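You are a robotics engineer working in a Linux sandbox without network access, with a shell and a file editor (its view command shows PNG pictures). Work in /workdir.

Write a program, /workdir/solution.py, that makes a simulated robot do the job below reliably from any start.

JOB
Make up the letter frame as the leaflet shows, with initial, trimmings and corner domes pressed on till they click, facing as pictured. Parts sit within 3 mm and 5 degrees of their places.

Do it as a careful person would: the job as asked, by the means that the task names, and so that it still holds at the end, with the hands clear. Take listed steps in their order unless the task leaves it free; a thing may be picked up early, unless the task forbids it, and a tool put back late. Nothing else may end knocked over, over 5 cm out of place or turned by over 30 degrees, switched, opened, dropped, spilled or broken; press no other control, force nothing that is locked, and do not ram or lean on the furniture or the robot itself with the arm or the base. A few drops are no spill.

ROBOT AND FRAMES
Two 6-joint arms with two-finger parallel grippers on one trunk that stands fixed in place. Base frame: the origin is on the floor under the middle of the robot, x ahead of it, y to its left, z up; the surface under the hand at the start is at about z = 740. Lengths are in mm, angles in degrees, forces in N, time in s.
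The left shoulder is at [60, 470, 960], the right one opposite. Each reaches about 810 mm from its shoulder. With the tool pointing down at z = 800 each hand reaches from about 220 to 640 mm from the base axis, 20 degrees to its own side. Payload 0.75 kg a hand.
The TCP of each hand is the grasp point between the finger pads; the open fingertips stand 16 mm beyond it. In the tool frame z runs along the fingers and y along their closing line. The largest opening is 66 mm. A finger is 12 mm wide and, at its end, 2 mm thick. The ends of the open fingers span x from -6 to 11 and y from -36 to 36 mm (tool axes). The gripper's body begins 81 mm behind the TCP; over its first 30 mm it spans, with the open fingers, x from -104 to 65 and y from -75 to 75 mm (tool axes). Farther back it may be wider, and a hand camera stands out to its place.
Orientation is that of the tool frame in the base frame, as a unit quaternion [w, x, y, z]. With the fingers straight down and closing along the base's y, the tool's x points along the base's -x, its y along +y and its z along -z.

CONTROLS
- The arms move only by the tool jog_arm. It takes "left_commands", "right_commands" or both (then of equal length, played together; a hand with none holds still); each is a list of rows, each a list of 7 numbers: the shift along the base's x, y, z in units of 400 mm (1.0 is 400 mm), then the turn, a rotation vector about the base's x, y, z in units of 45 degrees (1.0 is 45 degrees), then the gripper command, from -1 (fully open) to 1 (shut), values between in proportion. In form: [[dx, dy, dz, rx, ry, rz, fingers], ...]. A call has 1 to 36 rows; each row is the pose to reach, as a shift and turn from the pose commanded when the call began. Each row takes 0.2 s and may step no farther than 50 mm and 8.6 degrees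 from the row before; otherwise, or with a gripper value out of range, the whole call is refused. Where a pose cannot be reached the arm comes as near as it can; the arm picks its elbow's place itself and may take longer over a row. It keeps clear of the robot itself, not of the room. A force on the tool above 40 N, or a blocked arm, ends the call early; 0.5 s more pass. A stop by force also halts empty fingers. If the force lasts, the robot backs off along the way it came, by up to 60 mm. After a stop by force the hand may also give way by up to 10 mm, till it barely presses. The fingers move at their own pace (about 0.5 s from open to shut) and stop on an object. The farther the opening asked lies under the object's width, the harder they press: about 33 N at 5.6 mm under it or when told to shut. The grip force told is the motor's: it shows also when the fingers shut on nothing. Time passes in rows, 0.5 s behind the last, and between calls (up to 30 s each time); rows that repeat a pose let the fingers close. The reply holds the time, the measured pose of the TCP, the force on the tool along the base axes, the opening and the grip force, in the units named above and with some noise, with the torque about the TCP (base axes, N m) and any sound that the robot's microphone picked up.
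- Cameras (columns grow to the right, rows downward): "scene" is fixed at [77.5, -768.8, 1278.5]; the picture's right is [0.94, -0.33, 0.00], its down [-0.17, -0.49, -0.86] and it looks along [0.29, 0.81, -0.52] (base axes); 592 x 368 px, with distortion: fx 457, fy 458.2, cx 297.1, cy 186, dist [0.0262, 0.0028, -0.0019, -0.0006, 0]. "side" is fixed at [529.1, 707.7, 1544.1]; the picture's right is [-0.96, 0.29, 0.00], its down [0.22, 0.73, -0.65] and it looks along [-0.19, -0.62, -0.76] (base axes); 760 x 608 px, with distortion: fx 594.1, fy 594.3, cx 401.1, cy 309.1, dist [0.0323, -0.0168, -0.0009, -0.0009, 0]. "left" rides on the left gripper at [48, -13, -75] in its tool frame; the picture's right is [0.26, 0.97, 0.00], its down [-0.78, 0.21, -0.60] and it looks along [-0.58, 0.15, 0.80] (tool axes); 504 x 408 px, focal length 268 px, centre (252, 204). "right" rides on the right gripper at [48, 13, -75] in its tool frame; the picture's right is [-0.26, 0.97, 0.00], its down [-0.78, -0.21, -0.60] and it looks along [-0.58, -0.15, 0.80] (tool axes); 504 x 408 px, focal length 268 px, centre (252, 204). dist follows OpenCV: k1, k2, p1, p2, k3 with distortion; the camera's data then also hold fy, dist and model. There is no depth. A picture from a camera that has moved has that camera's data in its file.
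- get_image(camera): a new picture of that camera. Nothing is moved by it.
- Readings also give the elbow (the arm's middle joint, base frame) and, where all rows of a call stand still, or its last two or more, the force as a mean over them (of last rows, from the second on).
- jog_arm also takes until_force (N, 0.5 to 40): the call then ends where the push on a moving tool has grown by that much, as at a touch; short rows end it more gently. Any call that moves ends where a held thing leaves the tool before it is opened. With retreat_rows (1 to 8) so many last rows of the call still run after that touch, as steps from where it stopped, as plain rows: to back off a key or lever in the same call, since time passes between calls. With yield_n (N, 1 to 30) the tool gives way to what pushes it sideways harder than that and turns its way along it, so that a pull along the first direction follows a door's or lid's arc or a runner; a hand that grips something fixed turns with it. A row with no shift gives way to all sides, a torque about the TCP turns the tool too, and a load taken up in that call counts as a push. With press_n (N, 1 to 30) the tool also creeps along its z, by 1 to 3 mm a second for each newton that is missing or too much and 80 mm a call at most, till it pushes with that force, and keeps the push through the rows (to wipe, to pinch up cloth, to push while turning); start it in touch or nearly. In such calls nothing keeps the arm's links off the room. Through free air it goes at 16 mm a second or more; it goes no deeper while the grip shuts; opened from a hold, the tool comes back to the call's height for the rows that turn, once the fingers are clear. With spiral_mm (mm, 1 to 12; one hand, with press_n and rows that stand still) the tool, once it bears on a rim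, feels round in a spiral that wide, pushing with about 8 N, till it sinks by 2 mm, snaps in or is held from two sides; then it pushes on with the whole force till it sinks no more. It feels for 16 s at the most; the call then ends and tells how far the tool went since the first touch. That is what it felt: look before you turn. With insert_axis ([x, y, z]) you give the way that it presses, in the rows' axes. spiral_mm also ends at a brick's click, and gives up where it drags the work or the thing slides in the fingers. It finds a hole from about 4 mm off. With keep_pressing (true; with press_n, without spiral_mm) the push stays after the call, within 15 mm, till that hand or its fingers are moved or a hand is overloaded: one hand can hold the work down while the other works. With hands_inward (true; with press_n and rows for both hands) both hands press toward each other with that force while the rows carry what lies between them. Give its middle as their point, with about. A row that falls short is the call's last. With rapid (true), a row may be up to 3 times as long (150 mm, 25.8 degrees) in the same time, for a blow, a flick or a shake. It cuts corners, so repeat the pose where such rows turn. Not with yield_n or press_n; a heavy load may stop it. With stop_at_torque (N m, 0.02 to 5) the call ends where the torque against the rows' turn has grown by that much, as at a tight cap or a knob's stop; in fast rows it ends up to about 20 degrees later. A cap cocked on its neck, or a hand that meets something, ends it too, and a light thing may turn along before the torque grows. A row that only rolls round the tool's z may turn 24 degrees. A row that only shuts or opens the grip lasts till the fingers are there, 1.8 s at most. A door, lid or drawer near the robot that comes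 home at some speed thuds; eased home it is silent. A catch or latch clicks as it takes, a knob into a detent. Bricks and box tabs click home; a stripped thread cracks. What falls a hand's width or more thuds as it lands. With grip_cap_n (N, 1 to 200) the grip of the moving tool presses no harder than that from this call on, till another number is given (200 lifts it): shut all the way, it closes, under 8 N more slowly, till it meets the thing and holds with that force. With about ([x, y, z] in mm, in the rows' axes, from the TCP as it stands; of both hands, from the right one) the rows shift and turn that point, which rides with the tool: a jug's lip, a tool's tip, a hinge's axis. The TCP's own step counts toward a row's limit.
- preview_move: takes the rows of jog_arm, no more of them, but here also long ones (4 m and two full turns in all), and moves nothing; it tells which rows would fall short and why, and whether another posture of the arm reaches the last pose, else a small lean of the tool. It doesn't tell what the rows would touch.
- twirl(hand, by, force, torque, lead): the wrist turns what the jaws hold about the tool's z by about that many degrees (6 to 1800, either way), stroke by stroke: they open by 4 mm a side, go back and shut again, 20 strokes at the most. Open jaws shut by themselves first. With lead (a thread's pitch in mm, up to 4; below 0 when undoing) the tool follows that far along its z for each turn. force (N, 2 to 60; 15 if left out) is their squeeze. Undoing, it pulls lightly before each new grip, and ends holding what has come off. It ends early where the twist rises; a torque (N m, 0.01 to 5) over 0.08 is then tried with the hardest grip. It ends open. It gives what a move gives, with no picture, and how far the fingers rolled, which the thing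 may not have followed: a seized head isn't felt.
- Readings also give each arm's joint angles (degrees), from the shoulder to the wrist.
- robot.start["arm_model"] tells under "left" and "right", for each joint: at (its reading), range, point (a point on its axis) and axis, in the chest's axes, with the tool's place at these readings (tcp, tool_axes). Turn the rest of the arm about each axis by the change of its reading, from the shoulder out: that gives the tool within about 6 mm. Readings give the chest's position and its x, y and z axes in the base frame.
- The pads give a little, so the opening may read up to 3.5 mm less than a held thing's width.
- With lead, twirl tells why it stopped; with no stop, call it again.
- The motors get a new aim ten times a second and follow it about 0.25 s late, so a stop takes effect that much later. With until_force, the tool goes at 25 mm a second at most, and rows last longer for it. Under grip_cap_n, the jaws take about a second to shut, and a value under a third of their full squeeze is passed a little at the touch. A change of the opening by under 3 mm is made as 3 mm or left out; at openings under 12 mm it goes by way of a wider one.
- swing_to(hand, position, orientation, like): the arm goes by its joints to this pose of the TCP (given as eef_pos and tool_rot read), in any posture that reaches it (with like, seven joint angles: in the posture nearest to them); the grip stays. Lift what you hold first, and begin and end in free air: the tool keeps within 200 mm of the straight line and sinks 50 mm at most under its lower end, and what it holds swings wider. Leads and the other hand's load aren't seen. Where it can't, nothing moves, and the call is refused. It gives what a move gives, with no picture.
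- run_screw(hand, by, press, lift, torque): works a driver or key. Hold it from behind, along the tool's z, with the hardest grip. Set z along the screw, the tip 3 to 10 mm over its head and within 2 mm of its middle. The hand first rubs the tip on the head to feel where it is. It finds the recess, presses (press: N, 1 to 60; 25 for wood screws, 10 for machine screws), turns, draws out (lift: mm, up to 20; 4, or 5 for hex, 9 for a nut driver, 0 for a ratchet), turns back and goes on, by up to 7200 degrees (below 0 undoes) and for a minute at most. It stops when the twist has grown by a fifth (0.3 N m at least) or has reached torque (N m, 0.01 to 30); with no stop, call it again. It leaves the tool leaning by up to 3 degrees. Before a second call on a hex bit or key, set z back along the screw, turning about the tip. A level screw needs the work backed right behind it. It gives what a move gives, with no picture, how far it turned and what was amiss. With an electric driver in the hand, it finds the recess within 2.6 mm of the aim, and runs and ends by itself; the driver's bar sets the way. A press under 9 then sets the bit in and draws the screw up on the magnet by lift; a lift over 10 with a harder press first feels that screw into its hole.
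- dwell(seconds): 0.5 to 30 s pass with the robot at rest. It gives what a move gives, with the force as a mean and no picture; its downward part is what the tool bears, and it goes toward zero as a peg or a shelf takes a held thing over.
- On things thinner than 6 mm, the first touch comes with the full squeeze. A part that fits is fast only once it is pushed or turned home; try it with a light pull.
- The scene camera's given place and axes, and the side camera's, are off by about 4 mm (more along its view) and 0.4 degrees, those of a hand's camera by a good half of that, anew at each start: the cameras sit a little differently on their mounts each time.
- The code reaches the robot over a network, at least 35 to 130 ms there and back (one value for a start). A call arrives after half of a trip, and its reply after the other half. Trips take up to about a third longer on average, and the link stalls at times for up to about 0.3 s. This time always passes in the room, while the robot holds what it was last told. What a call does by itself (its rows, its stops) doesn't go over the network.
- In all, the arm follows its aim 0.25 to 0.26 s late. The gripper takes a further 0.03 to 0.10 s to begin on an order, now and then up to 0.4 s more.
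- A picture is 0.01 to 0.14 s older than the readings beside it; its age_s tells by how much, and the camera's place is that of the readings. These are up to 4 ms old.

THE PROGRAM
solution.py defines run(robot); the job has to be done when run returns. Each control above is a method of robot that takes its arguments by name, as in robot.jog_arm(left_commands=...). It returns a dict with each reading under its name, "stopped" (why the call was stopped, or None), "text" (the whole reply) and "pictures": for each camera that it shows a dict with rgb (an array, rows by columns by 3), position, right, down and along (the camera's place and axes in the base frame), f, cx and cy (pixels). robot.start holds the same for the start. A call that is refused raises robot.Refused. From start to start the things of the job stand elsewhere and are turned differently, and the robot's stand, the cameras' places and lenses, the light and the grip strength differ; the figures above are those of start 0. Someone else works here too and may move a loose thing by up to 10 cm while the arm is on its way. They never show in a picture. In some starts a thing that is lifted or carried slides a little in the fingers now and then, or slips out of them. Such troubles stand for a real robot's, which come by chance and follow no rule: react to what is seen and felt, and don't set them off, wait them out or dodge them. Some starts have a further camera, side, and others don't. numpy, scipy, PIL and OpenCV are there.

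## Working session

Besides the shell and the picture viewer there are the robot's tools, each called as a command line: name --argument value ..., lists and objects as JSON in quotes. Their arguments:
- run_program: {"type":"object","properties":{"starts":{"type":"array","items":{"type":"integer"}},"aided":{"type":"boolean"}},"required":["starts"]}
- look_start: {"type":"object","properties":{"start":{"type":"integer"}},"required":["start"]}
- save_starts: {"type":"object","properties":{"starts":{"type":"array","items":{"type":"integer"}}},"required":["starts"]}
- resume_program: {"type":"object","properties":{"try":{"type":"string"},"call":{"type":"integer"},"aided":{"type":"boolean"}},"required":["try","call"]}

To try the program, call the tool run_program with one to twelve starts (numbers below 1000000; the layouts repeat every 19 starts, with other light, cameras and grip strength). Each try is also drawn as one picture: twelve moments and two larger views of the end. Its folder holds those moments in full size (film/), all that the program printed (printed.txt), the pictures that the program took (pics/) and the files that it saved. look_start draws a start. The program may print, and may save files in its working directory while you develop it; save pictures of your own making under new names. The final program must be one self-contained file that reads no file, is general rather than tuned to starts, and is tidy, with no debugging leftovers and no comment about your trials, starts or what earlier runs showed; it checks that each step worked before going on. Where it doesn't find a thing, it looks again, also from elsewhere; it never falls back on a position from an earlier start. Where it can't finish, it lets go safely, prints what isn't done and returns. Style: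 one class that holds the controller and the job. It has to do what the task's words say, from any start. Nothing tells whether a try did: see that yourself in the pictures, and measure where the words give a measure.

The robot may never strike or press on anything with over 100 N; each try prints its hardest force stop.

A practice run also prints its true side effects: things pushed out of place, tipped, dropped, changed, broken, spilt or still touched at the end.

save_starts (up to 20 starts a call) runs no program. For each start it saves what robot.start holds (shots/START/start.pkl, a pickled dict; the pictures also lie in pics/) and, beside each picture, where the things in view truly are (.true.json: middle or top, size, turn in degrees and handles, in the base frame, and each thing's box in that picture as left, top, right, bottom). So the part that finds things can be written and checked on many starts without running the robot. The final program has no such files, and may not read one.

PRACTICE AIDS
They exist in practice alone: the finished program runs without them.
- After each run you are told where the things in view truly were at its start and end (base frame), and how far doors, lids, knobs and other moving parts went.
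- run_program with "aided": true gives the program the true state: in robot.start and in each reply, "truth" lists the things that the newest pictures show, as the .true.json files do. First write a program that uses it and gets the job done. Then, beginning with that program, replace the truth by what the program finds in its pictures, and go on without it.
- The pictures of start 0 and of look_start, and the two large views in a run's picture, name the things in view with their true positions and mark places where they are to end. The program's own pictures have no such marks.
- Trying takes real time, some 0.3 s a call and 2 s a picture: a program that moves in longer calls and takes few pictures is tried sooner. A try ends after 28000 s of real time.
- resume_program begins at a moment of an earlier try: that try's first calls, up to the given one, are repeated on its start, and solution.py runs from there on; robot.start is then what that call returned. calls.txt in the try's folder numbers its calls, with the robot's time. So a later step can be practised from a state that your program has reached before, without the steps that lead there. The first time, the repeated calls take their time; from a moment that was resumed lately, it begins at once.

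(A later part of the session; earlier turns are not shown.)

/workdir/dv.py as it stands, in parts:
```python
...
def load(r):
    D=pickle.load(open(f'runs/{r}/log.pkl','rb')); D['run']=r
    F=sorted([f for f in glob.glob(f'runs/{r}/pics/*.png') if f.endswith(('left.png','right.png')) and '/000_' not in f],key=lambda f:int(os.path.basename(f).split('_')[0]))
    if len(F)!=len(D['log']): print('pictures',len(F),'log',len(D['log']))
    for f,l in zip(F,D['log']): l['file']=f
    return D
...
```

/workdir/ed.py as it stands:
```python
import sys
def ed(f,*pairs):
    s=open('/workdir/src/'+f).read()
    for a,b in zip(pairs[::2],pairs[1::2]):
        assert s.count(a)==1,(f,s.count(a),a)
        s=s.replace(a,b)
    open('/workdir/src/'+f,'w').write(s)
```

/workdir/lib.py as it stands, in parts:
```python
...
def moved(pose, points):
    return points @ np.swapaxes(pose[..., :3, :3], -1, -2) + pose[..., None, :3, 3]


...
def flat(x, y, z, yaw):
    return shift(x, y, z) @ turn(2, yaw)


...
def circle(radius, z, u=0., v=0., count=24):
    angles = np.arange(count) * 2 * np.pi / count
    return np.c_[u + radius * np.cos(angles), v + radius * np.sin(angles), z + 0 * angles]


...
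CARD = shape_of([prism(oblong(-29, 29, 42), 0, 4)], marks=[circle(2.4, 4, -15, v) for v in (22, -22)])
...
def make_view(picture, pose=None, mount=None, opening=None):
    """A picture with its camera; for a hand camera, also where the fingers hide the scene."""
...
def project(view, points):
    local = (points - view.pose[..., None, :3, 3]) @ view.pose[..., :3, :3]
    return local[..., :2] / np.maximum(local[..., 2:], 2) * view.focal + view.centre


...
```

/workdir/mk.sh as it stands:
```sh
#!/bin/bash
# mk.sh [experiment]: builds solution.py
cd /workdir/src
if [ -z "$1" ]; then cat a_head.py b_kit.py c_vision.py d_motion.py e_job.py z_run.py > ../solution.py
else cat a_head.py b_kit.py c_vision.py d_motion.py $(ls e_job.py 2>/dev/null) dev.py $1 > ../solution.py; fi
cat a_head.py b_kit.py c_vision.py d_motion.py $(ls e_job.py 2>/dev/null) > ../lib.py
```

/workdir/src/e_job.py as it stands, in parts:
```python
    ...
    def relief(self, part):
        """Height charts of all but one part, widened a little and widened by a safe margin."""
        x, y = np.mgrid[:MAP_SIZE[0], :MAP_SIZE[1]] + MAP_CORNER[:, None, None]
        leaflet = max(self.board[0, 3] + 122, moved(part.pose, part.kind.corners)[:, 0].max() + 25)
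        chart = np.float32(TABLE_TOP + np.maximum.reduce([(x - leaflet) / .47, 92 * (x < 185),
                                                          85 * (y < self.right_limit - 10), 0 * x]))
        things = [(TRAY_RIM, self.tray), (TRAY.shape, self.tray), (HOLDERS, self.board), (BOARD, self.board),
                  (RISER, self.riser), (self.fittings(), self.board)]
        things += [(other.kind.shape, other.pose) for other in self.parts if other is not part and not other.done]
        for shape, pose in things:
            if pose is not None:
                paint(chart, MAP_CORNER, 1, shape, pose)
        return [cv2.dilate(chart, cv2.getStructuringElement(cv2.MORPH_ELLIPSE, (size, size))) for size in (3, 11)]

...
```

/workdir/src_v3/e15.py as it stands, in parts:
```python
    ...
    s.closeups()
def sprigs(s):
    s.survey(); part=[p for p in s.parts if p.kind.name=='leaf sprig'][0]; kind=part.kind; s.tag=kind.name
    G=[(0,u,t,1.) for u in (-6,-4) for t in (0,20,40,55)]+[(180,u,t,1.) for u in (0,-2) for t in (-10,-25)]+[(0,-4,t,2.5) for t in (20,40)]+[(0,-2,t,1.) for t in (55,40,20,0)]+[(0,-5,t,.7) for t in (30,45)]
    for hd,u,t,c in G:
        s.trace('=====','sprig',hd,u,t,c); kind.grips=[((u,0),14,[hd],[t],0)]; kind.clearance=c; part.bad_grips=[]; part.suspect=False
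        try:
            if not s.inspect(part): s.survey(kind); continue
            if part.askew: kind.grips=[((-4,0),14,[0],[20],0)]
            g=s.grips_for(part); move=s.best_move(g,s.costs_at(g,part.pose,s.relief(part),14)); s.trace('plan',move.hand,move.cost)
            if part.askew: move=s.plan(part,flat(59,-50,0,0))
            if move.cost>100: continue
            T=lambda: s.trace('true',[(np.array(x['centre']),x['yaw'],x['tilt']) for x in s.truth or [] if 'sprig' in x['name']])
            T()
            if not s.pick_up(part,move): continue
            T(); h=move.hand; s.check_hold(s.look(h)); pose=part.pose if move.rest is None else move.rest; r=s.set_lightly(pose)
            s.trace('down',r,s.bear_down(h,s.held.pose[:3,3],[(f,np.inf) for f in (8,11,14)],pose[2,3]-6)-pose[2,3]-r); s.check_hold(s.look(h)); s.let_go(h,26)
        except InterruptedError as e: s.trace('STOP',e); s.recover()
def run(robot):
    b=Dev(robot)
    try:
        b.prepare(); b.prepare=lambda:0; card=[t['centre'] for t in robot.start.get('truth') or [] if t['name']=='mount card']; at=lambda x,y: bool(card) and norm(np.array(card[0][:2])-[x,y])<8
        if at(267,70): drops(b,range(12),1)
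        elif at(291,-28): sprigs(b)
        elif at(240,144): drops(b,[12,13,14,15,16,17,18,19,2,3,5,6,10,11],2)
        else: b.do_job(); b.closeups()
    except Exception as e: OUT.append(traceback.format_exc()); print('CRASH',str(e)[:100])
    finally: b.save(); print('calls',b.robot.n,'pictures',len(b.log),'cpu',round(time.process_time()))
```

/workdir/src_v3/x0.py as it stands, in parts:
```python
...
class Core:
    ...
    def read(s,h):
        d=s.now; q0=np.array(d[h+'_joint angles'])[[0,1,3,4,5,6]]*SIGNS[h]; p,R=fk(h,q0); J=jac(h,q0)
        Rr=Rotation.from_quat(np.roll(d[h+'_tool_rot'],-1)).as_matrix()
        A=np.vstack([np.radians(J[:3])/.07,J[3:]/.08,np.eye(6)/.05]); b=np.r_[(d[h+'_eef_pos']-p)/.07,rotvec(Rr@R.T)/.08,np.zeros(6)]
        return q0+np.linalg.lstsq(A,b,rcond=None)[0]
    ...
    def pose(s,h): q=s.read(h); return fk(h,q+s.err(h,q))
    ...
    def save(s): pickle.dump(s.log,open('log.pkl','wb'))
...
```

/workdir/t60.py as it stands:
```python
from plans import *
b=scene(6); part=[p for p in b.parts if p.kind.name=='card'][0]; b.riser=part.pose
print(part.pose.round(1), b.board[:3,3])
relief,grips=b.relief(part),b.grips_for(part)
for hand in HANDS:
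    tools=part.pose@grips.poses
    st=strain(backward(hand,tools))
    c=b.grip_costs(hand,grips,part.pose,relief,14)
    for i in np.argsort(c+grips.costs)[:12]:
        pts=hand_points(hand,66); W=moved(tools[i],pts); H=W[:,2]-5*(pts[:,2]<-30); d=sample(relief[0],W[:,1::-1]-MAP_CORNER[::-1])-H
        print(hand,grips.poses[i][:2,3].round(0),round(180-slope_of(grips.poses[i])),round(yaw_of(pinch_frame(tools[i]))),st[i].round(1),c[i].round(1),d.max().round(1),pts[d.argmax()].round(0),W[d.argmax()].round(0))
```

```bash
cd /workdir && cat > t62.py <<'E'
from lib import *
import json
from PIL import Image
O=[]
for n in ('010','014'):
    j=json.load(open(f'runs/024_start6/pics/{n}_left.json')); im=np.array(Image.open(f'runs/024_start6/pics/{n}_left.png').convert('RGB')); j['rgb']=im; v=make_view(j)
    im=cv2.resize(np.uint8(255*(im/255)**.6),None,fx=2,fy=2)
    for (x,z),c in (((160,830),(255,0,0)),((170,830),(0,255,0)),((160,780),(255,255,0)),((170,780),(0,255,255))):
        P=np.c_[np.full(40,x),np.linspace(-100,300,40),np.full(40,z)]; L=(P-v.pose[:3,3])@v.pose[:3,2]>20
        for p in project(v,P[L]): cv2.circle(im,np.int32(2*p),2,c,-1)
    for p in project(v,moved(flat(240,144,750,9),CARD.solids[0][4:])): cv2.circle(im,np.int32(2*p),3,(255,0,255),-1)
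    O.append(im); print(v.pose[:3,3])
Image.fromarray(np.hstack(O)).save('v.png')
E
python3 t62.py
```

```text
[331.6 156.2 994.2]
[383.6  92.2 931. ]
```

View /workdir/v.png

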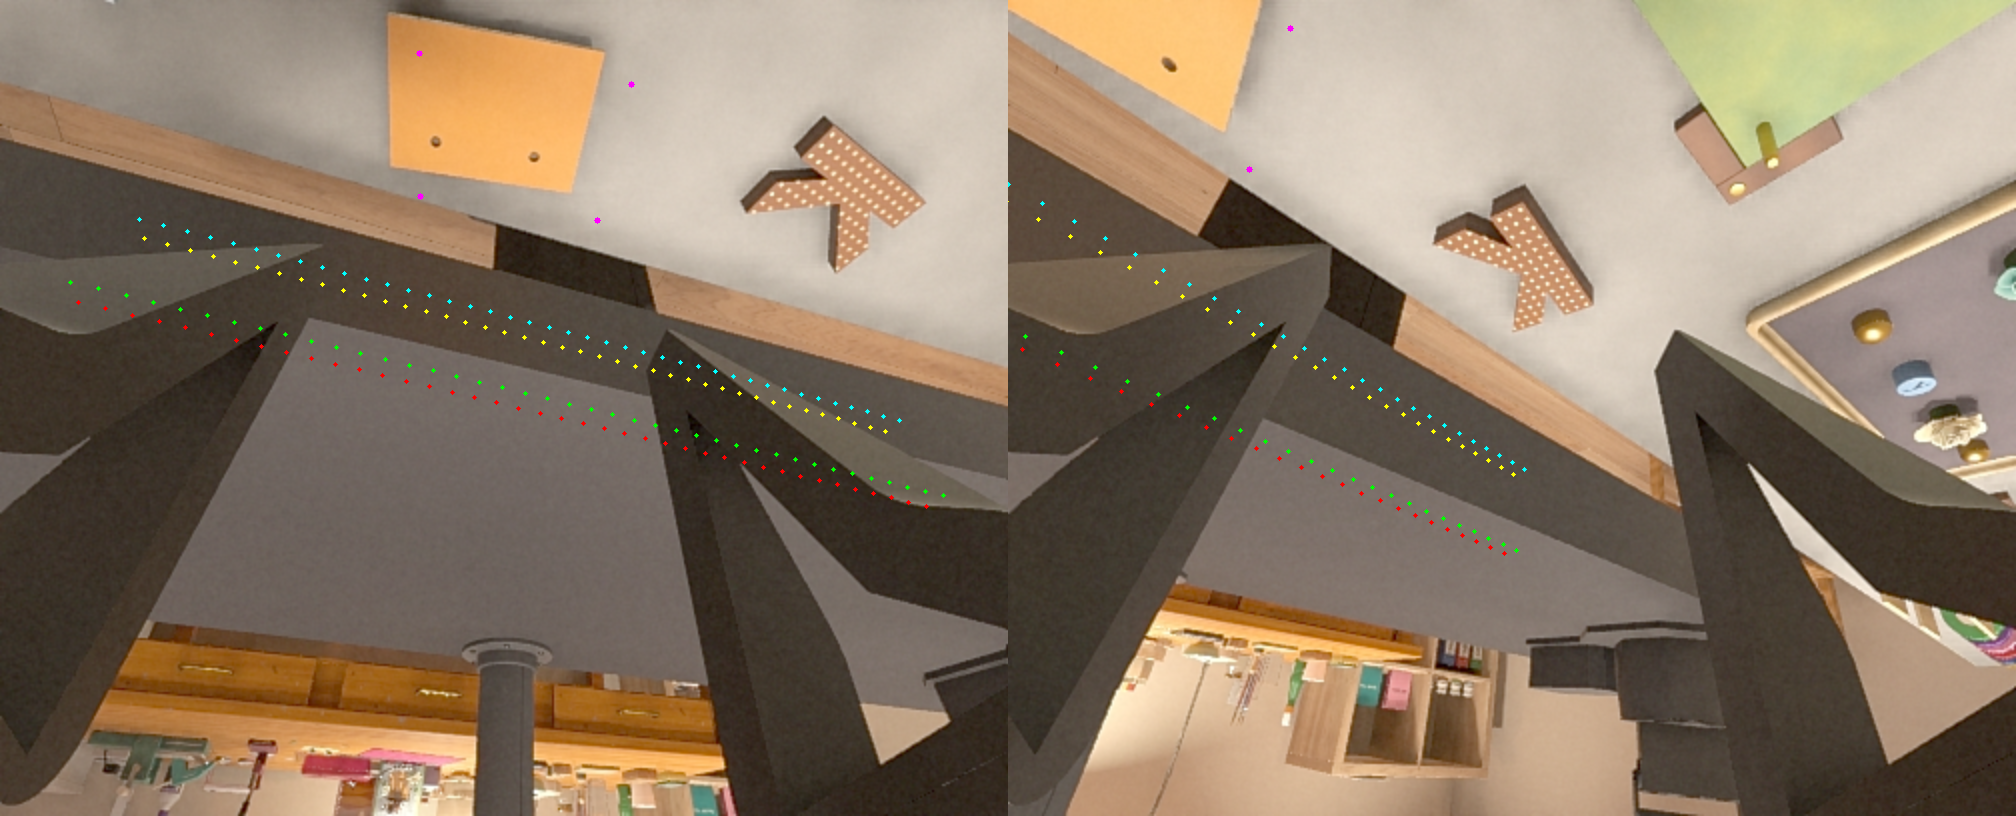

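```bash
cd /workdir && python3 - <<'E'
from ed import ed
ed('e_job.py','92 * (x < 185)','92 * (x < 171)')
E
./mk.sh e15.py && python3 t60.py | head -14 && python3 plans.py 6 3 0; cat mock.py | head -40
```

```text
[[  1.   -0.2   0.  240. ]
 [  0.2   1.    0.  144. ]
 [  0.    0.    1.  750. ]
 [  0.    0.    0.    1. ]] [440.27  68.55 748.  ]
left [ -0. -19.] 0 -81 0.0 0.0 -9.0 [ 8. 33. 16.] [274. 138. 749.]
left [ -0. -20.] 5 -81 0.0 0.0 -9.0 [-2. 33. 16.] [276. 129. 749.]
left [ -0. -21.] 10 -81 0.0 0.0 -9.0 [-2. 33. 16.] [276. 130. 749.]
left [ -0. -34.] 0 -81 0.0 0.0 -9.0 [ 8. 33. 16.] [277. 124. 749.]
left [ -0. -33.] 5 -81 0.0 0.0 -6.9 [ 34. -75. -81.] [165. 140. 844.]
left [ -0. -35.] 5 -81 0.0 0.0 -9.0 [-2. 33. 16.] [278. 114. 749.]
left [-0. -7.] 15 -81 0.0 0.0 -9.0 [-2. 33. 16.] [273. 145. 749.]
left [ -0. -22.] 15 -81 0.0 0.0 -9.0 [-2. 33. 16.] [276. 130. 749.]
left [ -0. -36.] 10 -81 0.0 0.0 -9.0 [-2. 33. 16.] [278. 115. 749.]
left [ -0. -32.] 10 -81 0.3 0.3 -3.5 [ 34. -75. -81.] [163. 148. 841.]
 6  c:L0 i:L0 yb:R30 wb:R20 bb:R15 lr:R20 sr:R20 mr:R10 sr:R0>L0 lr:R35 b:R0>L0 ls:R10>L10 lm:L-10 lm:L-5 sm:L-5 sm:L-15 cd:L40 cd:R20 cd:R40 cd:R5 3s
 3  c:L0 i:L0 yb:R30 wb:R20 bb:R15 lr:R20 sr:R15 mr:R-5 sr:R0>L0 lr:R35 b:R0>L0 ls:R10>L10 lm:L-5 lm:L0 sm:L0 sm:L-25 cd:L20 cd:R20 cd:R40 cd:R-5 3s
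 0  c:L0 i:L0 yb:R30 wb:R20 bb:R20 lr:R25 sr:R20 mr:R-10 sr:R0>L0 lr:R35 b:R0>L0 ls:R10>L15 lm:L-10 lm:L-5 sm:L-5 sm:L-25 cd:L30 cd:R20 cd:R40 cd:R-5 3s
# exercises the control flow with stubbed vision and a rigid fake arm
import sys,random,plans
src=open('solution.py').read(); exec(src)
rng=np.random.default_rng(int(sys.argv[2])); P=float(sys.argv[3])
def flaky(pose): return (pose@flat(0,0,0,rng.normal()*1.5), .3 if rng.random()<P else .9)
locate=lambda v,k,p,l: flaky(p); follow=lambda v,s,p,sp,f:(p,.9); traced=lambda v,s,p:s; measure=lambda v,k,p: flaky(p)
best_fit=lambda v,s,st,*a: flaky(st[0]); measure_askew=lambda v,k,p:(p@shift(z=3)@turn(0,rng.choice([0,30]) if k.size<60 else 0),.8)
mosaic=lambda *a: Record(grid=np.zeros((3,3,2)),free=np.ones((3,3),np.float32),corner=np.zeros(2),pitch=2.,tints=np.zeros((3,3,3))); best_match=lambda *a:(0,0,0,0)
S=pickle.load(open('shots/0/start.pkl','rb'))
class R:
    start=S; Refused=KeyError
    def dwell(s,**k): return S
class M(Dev):
    def __init__(s):
        s.q={h:backward(h,shift(290,400*SIDE[h],900)@pointing(0,0)) for h in HANDS}; super().__init__(R()); s.now=dict(S); s.floor=None
        b=plans.scene(int(sys.argv[1])); s.board,s.tray,s.right_limit=b.board,b.tray,b.right_limit; s.parts=b.parts
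        for p in s.parts: p.kind=KINDS[p.kind.name]
        s.open_view={h:make_view(S['pictures'][h],np.eye(4),CAMERA_MOUNT[h],66) for h in HANDS}
    def readings(s,h): return s.q[h]
    def note(s,r): pass
    def prepare(s): pass
    def survey(s,k=None): s.surveys+=1; return True
    def look(s,h): return Record(pose=s.tool(h)@CAMERA_MOUNT[h])
    def swing(s,h,j): s.q[h]=j
    def travel(s,h,pose,opening=None):
        super().travel(h,pose,opening); s.q[h]=s.joints_for(h,pose)
        if s.held and rng.random()<P/2: s.now[h+'_gripper_width']=rng.choice([0,s.held.width]); raise InterruptedError('x')
    def glide(s,h,pose,*a,**k): super().glide(h,pose,*a,**k); s.q[h]=s.joints_for(h,pose)
    def grip(s,part,move,pose): s.w=move.width; return super().grip(part,move,pose)
    def set_fingers(s,h,o,**k): s.now[h+'_gripper_width']=getattr(s,'w',0)
    def bear_down(s,h,point,forces,floor):
        z=spot_of(s.tool(h),point)[2]; s.pp=point
        if len(forces)>3 and rng.random()<.6: s.clicks+=1
        return z if len(forces)<2 or rng.random()<P else floor
FrameMaker.play=lambda s,h,path,opening=None,**k: (np.minimum(path,JOINT_CEILING),s.aim.__setitem__(h,path[-1]))
m=M()
if len(sys.argv)>4: (sprigs(m) if sys.argv[4]=='s' else drops(m,range(20),1))
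else: m.do_job(); m.closeups()
open('mock.txt','w').write('\n'.join(OUT))
```

```bash
cd /workdir && python3 - <<'E'
s=open('src/e15.py').read()
s=s[:s.index('def sprigs')]+s[s.index('def run'):]
s=s.replace("        elif at(291,-28): sprigs(b)\n        elif at(240,144): drops","        elif at(291,-28): drops")
open('src/e15.py','w').write(s)
E
./mk.sh e15.py && time python3 mock.py 1 1 .1 && tail -2 mock.txt && rm -rf src_v4 && cp -r src src_v4
```

```text
x
x
x
x
The frame is made up.
4 set 0 0 -1.50 15
4 placed 0.90 [0.0 0.0 0.0] -0.28real	0m11.949s
user	0m11.792s
sys	0m0.308s
```

run_program --starts '[50,70,44,43,68,75,58,41,42,45,46,53]' --aided true

```text
start 50: the program ran to its end; ended at 4331 s after 2128 calls; force stops 0; side effects: none; picture: runs/025_start50/film.png
truly, at the start (base frame, mm): long moulding middle [450.0, 324.0, 746.0], turned 180.0 degrees; short moulding middle [473.0, 138.0, 746.0], turned 3.0 degrees; long moulding middle [330.0, 274.0, 746.0], turned -6.0 degrees; short moulding middle [356.0, 367.0, 746.0], turned 176.0 degrees; mount card middle [267.0, 70.0, 752.0], turned 16.0 degrees; dotted initial middle [294.0, -78.0, 746.0], turned 25.0 degrees; corner dome middle [298.0, -231.0, 751.0], turned -92.0 degrees; corner dome middle [291.0, -405.0, 751.0], turned -92.0 degrees; corner dome middle [356.0, -292.0, 751.0], turned -92.0 degrees; corner dome middle [413.0, -352.0, 751.0], turned -92.0 degrees; large rose middle [416.0, -294.0, 755.0], turned -92.0 degrees; large rose middle [294.0, -347.0, 755.0], turned -22.0 degrees; small rose middle [358.0, -234.0, 753.0], turned -62.0 degrees; small rose middle [471.0, -413.0, 753.0], turned 48.0 degrees; medium rose middle [351.0, -408.0, 754.0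], turned -82.0 degrees; leaf sprig middle [485.0, -245.0, 753.0], turned -42.0 degrees
truly, at the end (base frame, mm): long moulding middle [450.0, 324.0, 746.0], turned 180.0 degrees; short moulding middle [473.0, 138.0, 746.0], turned 3.0 degrees; long moulding middle [330.0, 274.0, 746.0], turned -6.0 degrees; short moulding middle [356.0, 367.0, 746.0], turned 176.0 degrees; mount card middle [456.0, -30.0, 750.0], turned -90.0 degrees; dotted initial middle [456.0, -31.0, 758.0], turned -90.0 degrees; corner dome middle [299.0, -231.0, 751.0], turned -92.0 degrees; corner dome middle [291.0, -405.0, 751.0], turned -92.0 degrees; corner dome middle [356.0, -292.0, 751.0], turned -92.0 degrees; corner dome middle [414.0, -352.0, 751.0], turned -92.0 degrees; large rose middle [453.0, -174.0, 751.0], turned 67.0 degrees; large rose middle [481.0, -97.0, 759.0], turned -89.0 degrees; small rose middle [472.0, -69.0, 758.0], turned 17.0 degrees; small rose middle [471.0, -413.0, 753.0], turned 48.0 degrees; medium rose middle [468.0, -121.0, 758.0], turned -36.0 degrees; leaf sprig middle [388.0, -99.0, 757.0], turned -93.0 degrees
injected drop
injected drop
injected drop
FAILED yellow bead the yellow bead would not go on
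injected drop
injected drop
FAILED blue bead the blue bead would not go on
injected drop
injected drop
FAILED small rose no grip brings the small rose to its place
injected drop
FAILED medium rose the medium rose would not go on
FAILED small rose no grip brings the small rose to its place
injected drop
FAILED large rose the large rose would not go on
injected drop
FAILED butterfly the butterfly would not go on
injected drop
the right arm was stopped: stopped in row 2 (right hand): the held thing left the tool; the commanded pose is now the measured one
calls 2128 pictures 432 cpu 284

start 70: the program ran to its end; ended at 3837 s after 1921 calls; force stops 0; side effects: none; picture: runs/025_start70/film.png
truly, at the start (base frame, mm): long moulding middle [347.0, 152.0, 746.0], turned -5.0 degrees; short moulding middle [392.0, 212.0, 746.0], turned 5.0 degrees; long moulding middle [398.0, 261.0, 746.0], turned -1.0 degrees; short moulding middle [333.0, 323.0, 746.0], turned -173.0 degrees; mount card middle [291.0, -28.0, 752.0], turned -8.0 degrees; dotted initial middle [297.0, -131.0, 746.0], turned 93.0 degrees; corner dome middle [302.0, -240.0, 751.0], turned -84.0 degrees; corner dome middle [319.0, -413.0, 751.0], turned -84.0 degrees; corner dome middle [368.0, -292.0, 751.0], turned -84.0 degrees; corner dome middle [433.0, -344.0, 751.0], turned -84.0 degrees; large rose middle [427.0, -286.0, 755.0], turned -84.0 degrees; large rose middle [313.0, -356.0, 755.0], turned -14.0 degrees; small rose middle [362.0, -234.0, 753.0], turned -54.0 degrees; small rose middle [498.0, -396.0, 753.0], turned 56.0 degrees; medium rose middle [379.0, -407.0, 754.0], turned -74.0 degrees; leaf sprig middle [489.0, -228.0, 753.0], turned -34.0 degrees
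truly, at the end (base frame, mm): long moulding middle [517.0, -30.0, 754.0], turned -90.0 degrees; short moulding middle [438.0, 74.0, 754.0], turned 0.0 degrees; long moulding middle [218.0, 83.0, 746.0], turned 90.0 degrees; short moulding middle [437.0, -134.0, 754.0], turned 180.0 degrees; mount card middle [291.0, -25.0, 752.0], turned -12.0 degrees; dotted initial middle [297.0, -131.0, 746.0], turned 93.0 degrees; corner dome middle [517.0, 74.0, 767.0], turned -43.0 degrees; corner dome middle [319.0, -413.0, 751.0], turned -85.0 degrees; corner dome middle [336.0, 47.0, 748.0], turned -33.0 degrees; corner dome middle [517.0, -134.0, 767.0], turned -172.0 degrees; large rose middle [487.0, -134.0, 771.0], turned -88.0 degrees; large rose middle [314.0, -355.0, 755.0], turned -15.0 degrees; small rose middle [446.0, -80.0, 757.0], turned -90.0 degrees; small rose middle [498.0, -396.0, 753.0], turned 55.0 degrees; medium rose middle [379.0, -407.0, 754.0], turned -75.0 degrees; leaf sprig middle [388.0, -99.0, 757.0], turned -90.0 degrees
injected drop
injected drop
FAILED long moulding the long moulding would not go on
injected drop
injected drop
injected drop
injected drop
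injected drop
FAILED corner dome no grip brings the corner dome to its place
FAILED corner dome no grip brings the corner dome to its place
injected drop
FAILED yellow bead no grip brings the yellow bead to its place
injected drop
FAILED white bead no grip brings the white bead to its place
injected drop
FAILED large rose the large rose would not go on
injected drop
injected drop
FAILED butterfly the butterfly would not go on
injected drop
calls 1921 pictures 339 cpu 206

start 44: the program ran to its end; ended at 3426 s after 1947 calls; force stops 0; side effects: none; picture: runs/025_start44/film.png
truly, at the start (base frame, mm): long moulding middle [378.0, 239.0, 746.0], turned -8.0 degrees; short moulding middle [325.0, 302.0, 746.0], turned 0.0 degrees; long moulding middle [370.0, 368.0, 746.0], turned 0.0 degrees; short moulding middle [370.0, 451.0, 746.0], turned -171.0 degrees; mount card middle [240.0, 144.0, 752.0], turned 9.0 degrees; dotted initial middle [247.0, -26.0, 746.0], turned 167.0 degrees; corner dome middle [354.0, -166.0, 751.0], turned -87.0 degrees; corner dome middle [365.0, -340.0, 751.0], turned -87.0 degrees; corner dome middle [418.0, -221.0, 751.0], turned -87.0 degrees; corner dome middle [481.0, -275.0, 751.0], turned -87.0 degrees; large rose middle [478.0, -217.0, 755.0], turned -87.0 degrees; large rose middle [361.0, -282.0, 755.0], turned -17.0 degrees; small rose middle [414.0, -163.0, 753.0], turned -57.0 degrees; small rose middle [545.0, -329.0, 753.0], turned 53.0 degrees; medium rose middle [425.0, -336.0, 754.0], turned -77.0 degrees; leaf sprig middle [542.0, -161.0, 753.0], turned -37.0 degrees
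truly, at the end (base frame, mm): long moulding middle [517.0, 70.0, 754.0], turned 90.0 degrees; short moulding middle [438.0, 174.0, 754.0], turned 0.0 degrees; long moulding middle [358.0, 70.0, 754.0], turned -90.0 degrees; short moulding middle [438.0, -35.0, 754.0], turned 0.0 degrees; mount card middle [240.0, 144.0, 752.0], turned 9.0 degrees; dotted initial middle [455.0, 69.0, 758.0], turned -90.0 degrees; corner dome middle [516.0, 173.0, 767.0], turned -2.0 degrees; corner dome middle [358.0, -35.0, 767.0], turned -173.0 degrees; corner dome middle [516.0, -35.0, 767.0], turned 176.0 degrees; corner dome middle [358.0, 173.0, 767.0], turned -2.0 degrees; large rose middle [480.0, 2.0, 759.0], turned -90.0 degrees; large rose middle [394.0, 136.0, 759.0], turned -89.0 degrees; small rose middle [445.0, 19.0, 757.0], turned -90.0 degrees; small rose middle [433.0, 121.0, 757.0], turned -91.0 degrees; medium rose middle [418.0, -5.0, 758.0], turned -90.0 degrees; leaf sprig middle [388.0, 1.0, 757.0], turned -88.0 degrees
FAILED card the card would not go on
Not done: card
calls 1947 pictures 293 cpu 142

start 43: the program ran to its end; ended at 3197 s after 1958 calls; force stops 0; side effects: none; picture: runs/025_start43/film.png
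truly, at the start (base frame, mm): long moulding middle [564.0, 100.0, 746.0], turned 0.0 degrees; short moulding middle [456.0, 152.0, 746.0], turned -4.0 degrees; long moulding middle [492.0, 214.0, 746.0], turned -4.0 degrees; short moulding middle [670.0, 285.0, 746.0], turned 165.0 degrees; mount card middle [360.0, 10.0, 752.0], turned -17.0 degrees; dotted initial middle [334.0, -106.0, 746.0], turned 108.0 degrees; corner dome middle [397.0, -355.0, 751.0], turned -71.0 degrees; corner dome middle [454.0, -520.0, 751.0], turned -71.0 degrees; corner dome middle [473.0, -391.0, 751.0], turned -71.0 degrees; corner dome middle [548.0, -426.0, 751.0], turned -71.0 degrees; large rose middle [530.0, -371.0, 755.0], turned -71.0 degrees; large rose middle [435.0, -465.0, 755.0], turned -1.0 degrees; small rose middle [454.0, -336.0, 753.0], turned -41.0 degrees; small rose middle [624.0, -462.0, 753.0], turned 69.0 degrees; medium rose middle [510.0, -501.0, 754.0], turned -61.0 degrees; leaf sprig middle [577.0, -300.0, 753.0], turned -21.0 degrees
truly, at the end (base frame, mm): long moulding middle [617.0, -79.0, 754.0], turned -90.0 degrees; short moulding middle [538.0, 24.0, 754.0], turned 0.0 degrees; long moulding middle [459.0, -80.0, 754.0], turned -90.0 degrees; short moulding middle [539.0, -183.0, 754.0], turned 0.0 degrees; mount card middle [556.0, -79.0, 750.0], turned -90.0 degrees; dotted initial middle [556.0, -80.0, 758.0], turned -90.0 degrees; corner dome middle [459.0, 25.0, 767.0], turned -63.0 degrees; corner dome middle [455.0, -520.0, 751.0], turned -71.0 degrees; corner dome middle [459.0, -183.0, 767.0], turned -165.0 degrees; corner dome middle [617.0, -183.0, 767.0], turned -171.0 degrees; large rose middle [581.0, -146.0, 759.0],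 turned -89.0 degrees; large rose middle [495.0, -12.0, 759.0], turned -89.0 degrees; small rose middle [546.0, -129.0, 757.0], turned -90.0 degrees; small rose middle [534.0, -27.0, 757.0], turned -91.0 degrees; medium rose middle [519.0, -153.0, 758.0], turned -90.0 degrees; leaf sprig middle [488.0, -148.0, 757.0], turned -90.0 degrees
the left arm was stopped: stopped in row 5 (left hand): the held thing left the tool; the commanded pose is now the measured one
FAILED corner dome no grip brings the corner dome to its place
Not done: corner dome
calls 1958 pictures 287 cpu 119

start 68: the program ran to its end; ended at 3578 s after 2076 calls; force stops 0; side effects: none; picture: runs/025_start68/film.png
truly, at the start (base frame, mm): long moulding middle [591.0, 177.0, 746.0], turned -6.0 degrees; short moulding middle [477.0, 236.0, 746.0], turned -1.0 degrees; long moulding middle [551.0, 315.0, 746.0], turned -5.0 degrees; short moulding middle [576.0, 395.0, 746.0], turned -5.0 degrees; mount card middle [430.0, 58.0, 752.0], turned 6.0 degrees; dotted initial middle [420.0, -83.0, 746.0], turned -45.0 degrees; corner dome middle [479.0, -221.0, 751.0], turned -87.0 degrees; corner dome middle [487.0, -395.0, 751.0], turned -87.0 degrees; corner dome middle [542.0, -276.0, 751.0], turned -87.0 degrees; corner dome middle [604.0, -332.0, 751.0], turned -87.0 degrees; large rose middle [602.0, -274.0, 755.0], turned -87.0 degrees; large rose middle [484.0, -337.0, 755.0], turned -17.0 degrees; small rose middle [539.0, -218.0, 753.0], turned -57.0 degrees; small rose middle [667.0, -387.0, 753.0], turned 53.0 degrees; medium rose middle [547.0, -392.0, 754.0], turned -77.0 degrees; leaf sprig middle [667.0, -219.0, 753.0], turned -37.0 degrees
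truly, at the end (base frame, mm): long moulding middle [663.0, 14.0, 758.0], turned -92.0 degrees; short moulding middle [589.0, 121.0, 755.0], turned -2.0 degrees; long moulding middle [505.0, 21.0, 758.0], turned -92.0 degrees; short moulding middle [393.0, 0.0, 746.0], turned -75.0 degrees; mount card middle [602.0, 17.0, 754.0], turned -92.0 degrees; dotted initial middle [602.0, 16.0, 762.0], turned -93.0 degrees; corner dome middle [480.0, -221.0, 751.0], turned -87.0 degrees; corner dome middle [488.0, -395.0, 751.0], turned -87.0 degrees; corner dome middle [542.0, -276.0, 751.0], turned -87.0 degrees; corner dome middle [605.0, -331.0, 751.0], turned -87.0 degrees; large rose middle [624.0, -52.0, 765.0], turned -91.0 degrees; large rose middle [544.0, 86.0, 761.0], turned -92.0 degrees; small rose middle [590.0, -33.0, 763.0], turned -93.0 degrees; small rose middle [582.0, 69.0, 760.0], turned -93.0 degrees; medium rose middle [562.0, -56.0, 764.0], turned -91.0 degrees; leaf sprig middle [576.0, -73.0, 767.0], turned 9.0 degrees
the left arm was stopped: stopped in row 4 (left hand): the held thing left the tool; the commanded pose is now the measured one
FAILED butterfly no grip brings the butterfly to its place
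the right arm was stopped: stopped in row 3 (right hand): the held thing left the tool; the commanded pose is now the measured one
FAILED leaf sprig the leaf sprig would not go on
the right arm was stopped: stopped in row 21 (right hand): the held thing left the tool; the commanded pose is now the measured one
FAILED short moulding the short moulding would not go on
Stopped: the short moulding would not go on
Not done: butterfly, leaf sprig, short moulding, corner dome, corner dome, corner dome, corner dome
calls 2076 pictures 318 cpu 180

start 75: the program ran to its end; ended at 3577 s after 2117 calls; force stops 0; side effects: none; picture: runs/025_start75/film.png
truly, at the start (base frame, mm): long moulding middle [490.0, 225.0, 746.0], turned 3.0 degrees; short moulding middle [458.0, 312.0, 746.0], turned -4.0 degrees; long moulding middle [471.0, 489.0, 746.0], turned 179.0 degrees; short moulding middle [534.0, 363.0, 746.0], turned 0.0 degrees; mount card middle [428.0, 123.0, 752.0], turned 6.0 degrees; dotted initial middle [431.0, 5.0, 746.0], turned 153.0 degrees; corner dome middle [412.0, -173.0, 751.0], turned -87.0 degrees; corner dome middle [422.0, -347.0, 751.0], turned -87.0 degrees; corner dome middle [475.0, -228.0, 751.0], turned -87.0 degrees; corner dome middle [539.0, -282.0, 751.0], turned -87.0 degrees; large rose middle [535.0, -224.0, 755.0], turned -87.0 degrees; large rose middle [419.0, -289.0, 755.0], turned -17.0 degrees; small rose middle [472.0, -170.0, 753.0], turned -57.0 degrees; small rose middle [602.0, -336.0, 753.0], turned 53.0 degrees; medium rose middle [482.0, -343.0, 754.0], turned -77.0 degrees; leaf sprig middle [600.0, -169.0, 753.0], turned -37.0 degrees
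truly, at the end (base frame, mm): long moulding middle [667.0, 71.0, 754.0], turned -90.0 degrees; short moulding middle [587.0, 174.0, 754.0], turned -180.0 degrees; long moulding middle [508.0, 70.0, 754.0], turned -90.0 degrees; short moulding middle [588.0, -33.0, 754.0], turned -180.0 degrees; mount card middle [606.0, 70.0, 750.0], turned -90.0 degrees; dotted initial middle [606.0, 70.0, 758.0], turned -90.0 degrees; corner dome middle [667.0, 174.0, 767.0], turned -120.0 degrees; corner dome middle [509.0, -34.0, 767.0], turned 24.0 degrees; corner dome middle [667.0, -34.0, 767.0], turned -161.0 degrees; corner dome middle [509.0, 174.0, 767.0], turned 107.0 degrees; large rose middle [631.0, 3.0, 759.0], turned -88.0 degrees; large rose middle [545.0, 137.0, 759.0], turned -90.0 degrees; small rose middle [596.0, 20.0, 757.0], turned -89.0 degrees; small rose middle [584.0, 122.0, 757.0], turned -90.0 degrees; medium rose middle [569.0, -4.0, 758.0], turned -90.0 degrees; leaf sprig middle [538.0, 2.0, 757.0], turned -89.0 degrees
The frame is made up.
calls 2117 pictures 287 cpu 101

start 58: the program ran to its end; ended at 3080 s after 1984 calls; force stops 0; side effects: none; picture: runs/025_start58/film.png
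truly, at the start (base frame, mm): long moulding middle [507.0, 230.0, 746.0], turned -179.0 degrees; short moulding middle [419.0, 453.0, 746.0], turned 2.0 degrees; long moulding middle [415.0, 285.0, 746.0], turned 5.0 degrees; short moulding middle [516.0, 385.0, 746.0], turned 7.0 degrees; mount card middle [317.0, 170.0, 752.0], turned -16.0 degrees; dotted initial middle [284.0, -64.0, 746.0], turned 5.0 degrees; corner dome middle [382.0, -154.0, 751.0], turned -79.0 degrees; corner dome middle [413.0, -325.0, 751.0], turned -79.0 degrees; corner dome middle [451.0, -200.0, 751.0], turned -79.0 degrees; corner dome middle [521.0, -247.0, 751.0], turned -79.0 degrees; large rose middle [510.0, -190.0, 755.0], turned -79.0 degrees; large rose middle [403.0, -268.0, 755.0], turned -9.0 degrees; small rose middle [441.0, -143.0, 753.0], turned -49.0 degrees; small rose middle [590.0, -293.0, 753.0], turned 61.0 degrees; medium rose middle [472.0, -315.0, 754.0], turned -69.0 degrees; leaf sprig middle [567.0, -126.0, 753.0], turned -29.0 degrees
truly, at the end (base frame, mm): long moulding middle [568.0, 70.0, 754.0], turned 90.0 degrees; short moulding middle [489.0, -34.0, 754.0], turned -180.0 degrees; long moulding middle [409.0, 70.0, 754.0], turned -90.0 degrees; short moulding middle [488.0, 174.0, 754.0], turned 0.0 degrees; mount card middle [507.0, 70.0, 750.0], turned -90.0 degrees; dotted initial middle [506.0, 70.0, 758.0], turned -90.0 degrees; corner dome middle [567.0, 174.0, 767.0], turned 16.0 degrees; corner dome middle [410.0, -34.0, 767.0], turned -170.0 degrees; corner dome middle [568.0, -34.0, 767.0], turned 178.0 degrees; corner dome middle [409.0, 174.0, 767.0], turned 94.0 degrees; large rose middle [531.0, 3.0, 759.0], turned -89.0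 degrees; large rose middle [445.0, 137.0, 759.0], turned -90.0 degrees; small rose middle [496.0, 20.0, 757.0], turned -90.0 degrees; small rose middle [484.0, 122.0, 757.0], turned -90.0 degrees; medium rose middle [469.0, -4.0, 758.0], turned -90.0 degrees; leaf sprig middle [439.0, 1.0, 757.0], turned -90.0 degrees
the left arm was stopped: stopped in row 4 (left hand): the held thing left the tool; the commanded pose is now the measured one
The frame is made up.
calls 1984 pictures 247 cpu 86

start 41: the program ran to its end; ended at 3102 s after 1858 calls; force stops 0; side effects: none; picture: runs/025_start41/film.png
truly, at the start (base frame, mm): long moulding middle [349.0, 239.0, 746.0], turned 171.0 degrees; short moulding middle [436.0, 297.0, 746.0], turned 1.0 degrees; long moulding middle [376.0, 361.0, 746.0], turned 1.0 degrees; short moulding middle [317.0, 425.0, 746.0], turned -5.0 degrees; mount card middle [253.0, 106.0, 752.0], turned -28.0 degrees; dotted initial middle [241.0, -18.0, 746.0], turned 146.0 degrees; corner dome middle [287.0, -124.0, 751.0], turned -89.0 degrees; corner dome middle [291.0, -298.0, 751.0], turned -89.0 degrees; corner dome middle [348.0, -181.0, 751.0], turned -89.0 degrees; corner dome middle [409.0, -238.0, 751.0], turned -89.0 degrees; large rose middle [408.0, -180.0, 755.0], turned -89.0 degrees; large rose middle [289.0, -240.0, 755.0], turned -19.0 degrees; small rose middle [347.0, -123.0, 753.0], turned -59.0 degrees; small rose middle [470.0, -294.0, 753.0], turned 51.0 degrees; medium rose middle [351.0, -297.0, 754.0], turned -79.0 degrees; leaf sprig middle [474.0, -126.0, 753.0], turned -39.0 degrees
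truly, at the end (base frame, mm): long moulding middle [518.0, 71.0, 754.0], turned -90.0 degrees; short moulding middle [439.0, 174.0, 754.0], turned 0.0 degrees; long moulding middle [359.0, 70.0, 754.0], turned -90.0 degrees; short moulding middle [439.0, -33.0, 754.0], turned -180.0 degrees; mount card middle [457.0, 71.0, 750.0], turned -90.0 degrees; dotted initial middle [456.0, 70.0, 758.0], turned -90.0 degrees; corner dome middle [517.0, 174.0, 767.0], turned -98.0 degrees; corner dome middle [360.0, -34.0, 767.0], turned -174.0 degrees; corner dome middle [518.0, -34.0, 767.0], turned 152.0 degrees; corner dome middle [359.0, 174.0, 767.0], turned 0.0 degrees; large rose middle [482.0, 3.0, 759.0], turned -89.0 degrees; large rose middle [395.0, 137.0, 759.0], turned -89.0 degrees; small rose middle [447.0, 20.0, 757.0], turned -90.0 degrees; small rose middle [434.0, 122.0, 757.0], turned -93.0 degrees; medium rose middle [420.0, -4.0, 758.0], turned -90.0 degrees; leaf sprig middle [389.0, 2.0, 757.0], turned -90.0 degrees
The frame is made up.
calls 1858 pictures 260 cpu 125

start 42: the program ran to its end; ended at 3178 s after 1883 calls; force stops 0; side effects: none; picture: runs/025_start42/film.png
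truly, at the start (base frame, mm): long moulding middle [472.0, 252.0, 746.0], turned 6.0 degrees; short moulding middle [514.0, 314.0, 746.0], turned -1.0 degrees; long moulding middle [406.0, 363.0, 746.0], turned 5.0 degrees; short moulding middle [660.0, 416.0, 746.0], turned 163.0 degrees; mount card middle [358.0, 123.0, 752.0], turned -25.0 degrees; dotted initial middle [356.0, -26.0, 746.0], turned -117.0 degrees; corner dome middle [358.0, -183.0, 751.0], turned -76.0 degrees; corner dome middle [402.0, -352.0, 751.0], turned -76.0 degrees; corner dome middle [431.0, -225.0, 751.0], turned -76.0 degrees; corner dome middle [504.0, -266.0, 751.0], turned -76.0 degrees; large rose middle [489.0, -210.0, 755.0], turned -76.0 degrees; large rose middle [387.0, -296.0, 755.0], turned -6.0 degrees; small rose middle [417.0, -168.0, 753.0], turned -46.0 degrees; small rose middle [576.0, -307.0, 753.0], turned 64.0 degrees; medium rose middle [460.0, -337.0, 754.0], turned -66.0 degrees; leaf sprig middle [542.0, -143.0, 753.0], turned -26.0 degrees
truly, at the end (base frame, mm): long moulding middle [617.0, 70.0, 754.0], turned -90.0 degrees; short moulding middle [537.0, 174.0, 754.0], turned 0.0 degrees; long moulding middle [458.0, 70.0, 754.0], turned 90.0 degrees; short moulding middle [538.0, -34.0, 754.0], turned 0.0 degrees; mount card middle [556.0, 69.0, 750.0], turned -90.0 degrees; dotted initial middle [555.0, 69.0, 758.0], turned -90.0 degrees; corner dome middle [616.0, 174.0, 767.0], turned 155.0 degrees; corner dome middle [458.0, -34.0, 767.0], turned -161.0 degrees; corner dome middle [458.0, 174.0, 767.0], turned 112.0 degrees; corner dome middle [616.0, -34.0, 767.0], turned -167.0 degrees; large rose middle [578.0, -7.0, 760.0], turned -87.0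 degrees; large rose middle [494.0, 137.0, 759.0], turned -89.0 degrees; small rose middle [545.0, 20.0, 757.0], turned -89.0 degrees; small rose middle [533.0, 122.0, 757.0], turned -89.0 degrees; medium rose middle [518.0, -4.0, 758.0], turned -90.0 degrees; leaf sprig middle [488.0, 1.0, 757.0], turned -90.0 degrees
FAILED large rose the large rose would not go on
Not done: large rose
calls 1883 pictures 285 cpu 121

start 45: the program ran to its end; ended at 2739 s after 1761 calls; force stops 0; side effects: none; picture: runs/025_start45/film.png
truly, at the start (base frame, mm): long moulding middle [487.0, 263.0, 746.0], turned -3.0 degrees; short moulding middle [443.0, 308.0, 746.0], turned 1.0 degrees; long moulding middle [427.0, 371.0, 746.0], turned -12.0 degrees; short moulding middle [411.0, 447.0, 746.0], turned 9.0 degrees; mount card middle [311.0, 135.0, 752.0], turned -20.0 degrees; dotted initial middle [320.0, 5.0, 746.0], turned 151.0 degrees; corner dome middle [377.0, -172.0, 751.0], turned -96.0 degrees; corner dome middle [357.0, -345.0, 751.0], turned -96.0 degrees; corner dome middle [430.0, -236.0, 751.0], turned -96.0 degrees; corner dome middle [483.0, -301.0, 751.0], turned -96.0 degrees; large rose middle [489.0, -243.0, 755.0], turned -96.0 degrees; large rose middle [364.0, -287.0, 755.0], turned -26.0 degrees; small rose middle [436.0, -179.0, 753.0], turned -66.0 degrees; small rose middle [536.0, -365.0, 753.0], turned 44.0 degrees; medium rose middle [417.0, -352.0, 754.0], turned -86.0 degrees; leaf sprig middle [562.0, -199.0, 753.0], turned -46.0 degrees
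truly, at the end (base frame, mm): long moulding middle [567.0, 71.0, 754.0], turned -90.0 degrees; short moulding middle [488.0, 175.0, 754.0], turned 0.0 degrees; long moulding middle [409.0, 71.0, 754.0], turned 90.0 degrees; short moulding middle [488.0, -33.0, 754.0], turned 180.0 degrees; mount card middle [506.0, 70.0, 750.0], turned -90.0 degrees; dotted initial middle [506.0, 70.0, 758.0], turned -90.0 degrees; corner dome middle [567.0, 175.0, 767.0], turned -3.0 degrees; corner dome middle [409.0, -33.0, 767.0], turned -3.0 degrees; corner dome middle [567.0, -33.0, 767.0], turned 175.0 degrees; corner dome middle [409.0, 175.0, 767.0], turned 80.0 degrees; large rose middle [531.0, 4.0, 759.0], turned -90.0 degrees; large rose middle [445.0, 138.0, 759.0], turned -89.0 degrees; small rose middle [496.0, 21.0, 757.0], turned -90.0 degrees; small rose middle [484.0, 123.0, 757.0], turned -90.0 degrees; medium rose middle [469.0, -3.0, 758.0], turned -89.0 degrees; leaf sprig middle [438.0, 2.0, 757.0], turned -90.0 degrees
The frame is made up.
calls 1761 pictures 226 cpu 69

start 46: the program ran to its end; ended at 2492 s after 1459 calls; force stops 0; side effects: none; picture: runs/025_start46/film.png
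truly, at the start (base frame, mm): long moulding middle [412.0, 212.0, 746.0], turned -3.0 degrees; short moulding middle [382.0, 422.0, 746.0], turned 9.0 degrees; long moulding middle [430.0, 299.0, 746.0], turned 8.0 degrees; short moulding middle [525.0, 362.0, 746.0], turned -4.0 degrees; mount card middle [335.0, 121.0, 752.0], turned 7.0 degrees; dotted initial middle [305.0, -103.0, 746.0], turned 19.0 degrees; corner dome middle [299.0, -212.0, 751.0], turned -90.0 degrees; corner dome middle [300.0, -386.0, 751.0], turned -90.0 degrees; corner dome middle [359.0, -269.0, 751.0], turned -90.0 degrees; corner dome middle [420.0, -327.0, 751.0], turned -90.0 degrees; large rose middle [419.0, -269.0, 755.0], turned -90.0 degrees; large rose middle [300.0, -328.0, 755.0], turned -20.0 degrees; small rose middle [359.0, -211.0, 753.0], turned -60.0 degrees; small rose middle [480.0, -384.0, 753.0], turned 50.0 degrees; medium rose middle [360.0, -385.0, 754.0], turned -80.0 degrees; leaf sprig middle [486.0, -216.0, 753.0], turned -40.0 degrees
truly, at the end (base frame, mm): long moulding middle [567.0, 20.0, 754.0], turned -90.0 degrees; short moulding middle [488.0, -84.0, 754.0], turned -180.0 degrees; long moulding middle [409.0, 20.0, 754.0], turned 90.0 degrees; short moulding middle [488.0, 123.0, 754.0], turned -180.0 degrees; mount card middle [506.0, 20.0, 750.0], turned -90.0 degrees; dotted initial middle [506.0, 19.0, 758.0], turned -90.0 degrees; corner dome middle [567.0, 124.0, 767.0], turned 118.0 degrees; corner dome middle [409.0, -84.0, 767.0], turned -178.0 degrees; corner dome middle [567.0, -84.0, 767.0], turned 3.0 degrees; corner dome middle [409.0, 124.0, 767.0], turned -142.0 degrees; large rose middle [531.0, -47.0, 759.0], turned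 -89.0 degrees; large rose middle [445.0, 87.0, 759.0], turned -89.0 degrees; small rose middle [496.0, -30.0, 757.0], turned -88.0 degrees; small rose middle [484.0, 72.0, 757.0], turned -89.0 degrees; medium rose middle [469.0, -54.0, 758.0], turned -90.0 degrees; leaf sprig middle [438.0, -49.0, 757.0], turned -89.0 degrees
The frame is made up.
calls 1459 pictures 205 cpu 65

start 53: the program ran to its end; ended at 3373 s after 2088 calls; force stops 0; side effects: none; picture: runs/025_start53/film.png
truly, at the start (base frame, mm): long moulding middle [533.0, 185.0, 746.0], turned 12.0 degrees; short moulding middle [468.0, 260.0, 746.0], turned -5.0 degrees; long moulding middle [400.0, 317.0, 746.0], turned 5.0 degrees; short moulding middle [630.0, 382.0, 746.0], turned -173.0 degrees; mount card middle [351.0, 89.0, 752.0], turned -21.0 degrees; dotted initial middle [340.0, -17.0, 746.0], turned -99.0 degrees; corner dome middle [419.0, -202.0, 751.0], turned -87.0 degrees; corner dome middle [428.0, -376.0, 751.0], turned -87.0 degrees; corner dome middle [482.0, -257.0, 751.0], turned -87.0 degrees; corner dome middle [545.0, -312.0, 751.0], turned -87.0 degrees; large rose middle [542.0, -254.0, 755.0], turned -87.0 degrees; large rose middle [425.0, -318.0, 755.0], turned -17.0 degrees; small rose middle [479.0, -199.0, 753.0], turned -57.0 degrees; small rose middle [607.0, -367.0, 753.0], turned 53.0 degrees; medium rose middle [488.0, -373.0, 754.0], turned -77.0 degrees; leaf sprig middle [606.0, -199.0, 753.0], turned -37.0 degrees
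truly, at the end (base frame, mm): long moulding middle [627.0, -15.0, 759.0], turned -83.0 degrees; short moulding middle [538.0, 124.0, 754.0], turned 0.0 degrees; long moulding middle [400.0, 317.0, 746.0], turned 5.0 degrees; short moulding middle [537.0, -85.0, 754.0], turned 180.0 degrees; mount card middle [556.0, 20.0, 750.0], turned -90.0 degrees; dotted initial middle [556.0, 19.0, 758.0], turned -90.0 degrees; corner dome middle [617.0, 124.0, 767.0], turned 140.0 degrees; corner dome middle [458.0, -84.0, 767.0], turned 178.0 degrees; corner dome middle [616.0, -84.0, 767.0], turned -116.0 degrees; corner dome middle [459.0, 124.0, 767.0], turned 25.0 degrees; large rose middle [581.0, -47.0, 759.0], turned -90.0 degrees; large rose middle [495.0, 87.0, 759.0], turned -88.0 degrees; small rose middle [546.0, -30.0, 757.0], turned -90.0 degrees; small rose middle [534.0, 72.0, 757.0], turned -90.0 degrees; medium rose middle [519.0, -54.0, 758.0], turned -90.0 degrees; leaf sprig middle [488.0, -49.0, 757.0], turned -88.0 degrees
Not all parts were seen; looking again.
FAILED long moulding no grip brings the long moulding to its place
FAILED long moulding no grip brings the long moulding to its place
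Not done: long moulding, long moulding
calls 2088 pictures 280 cpu 121
```

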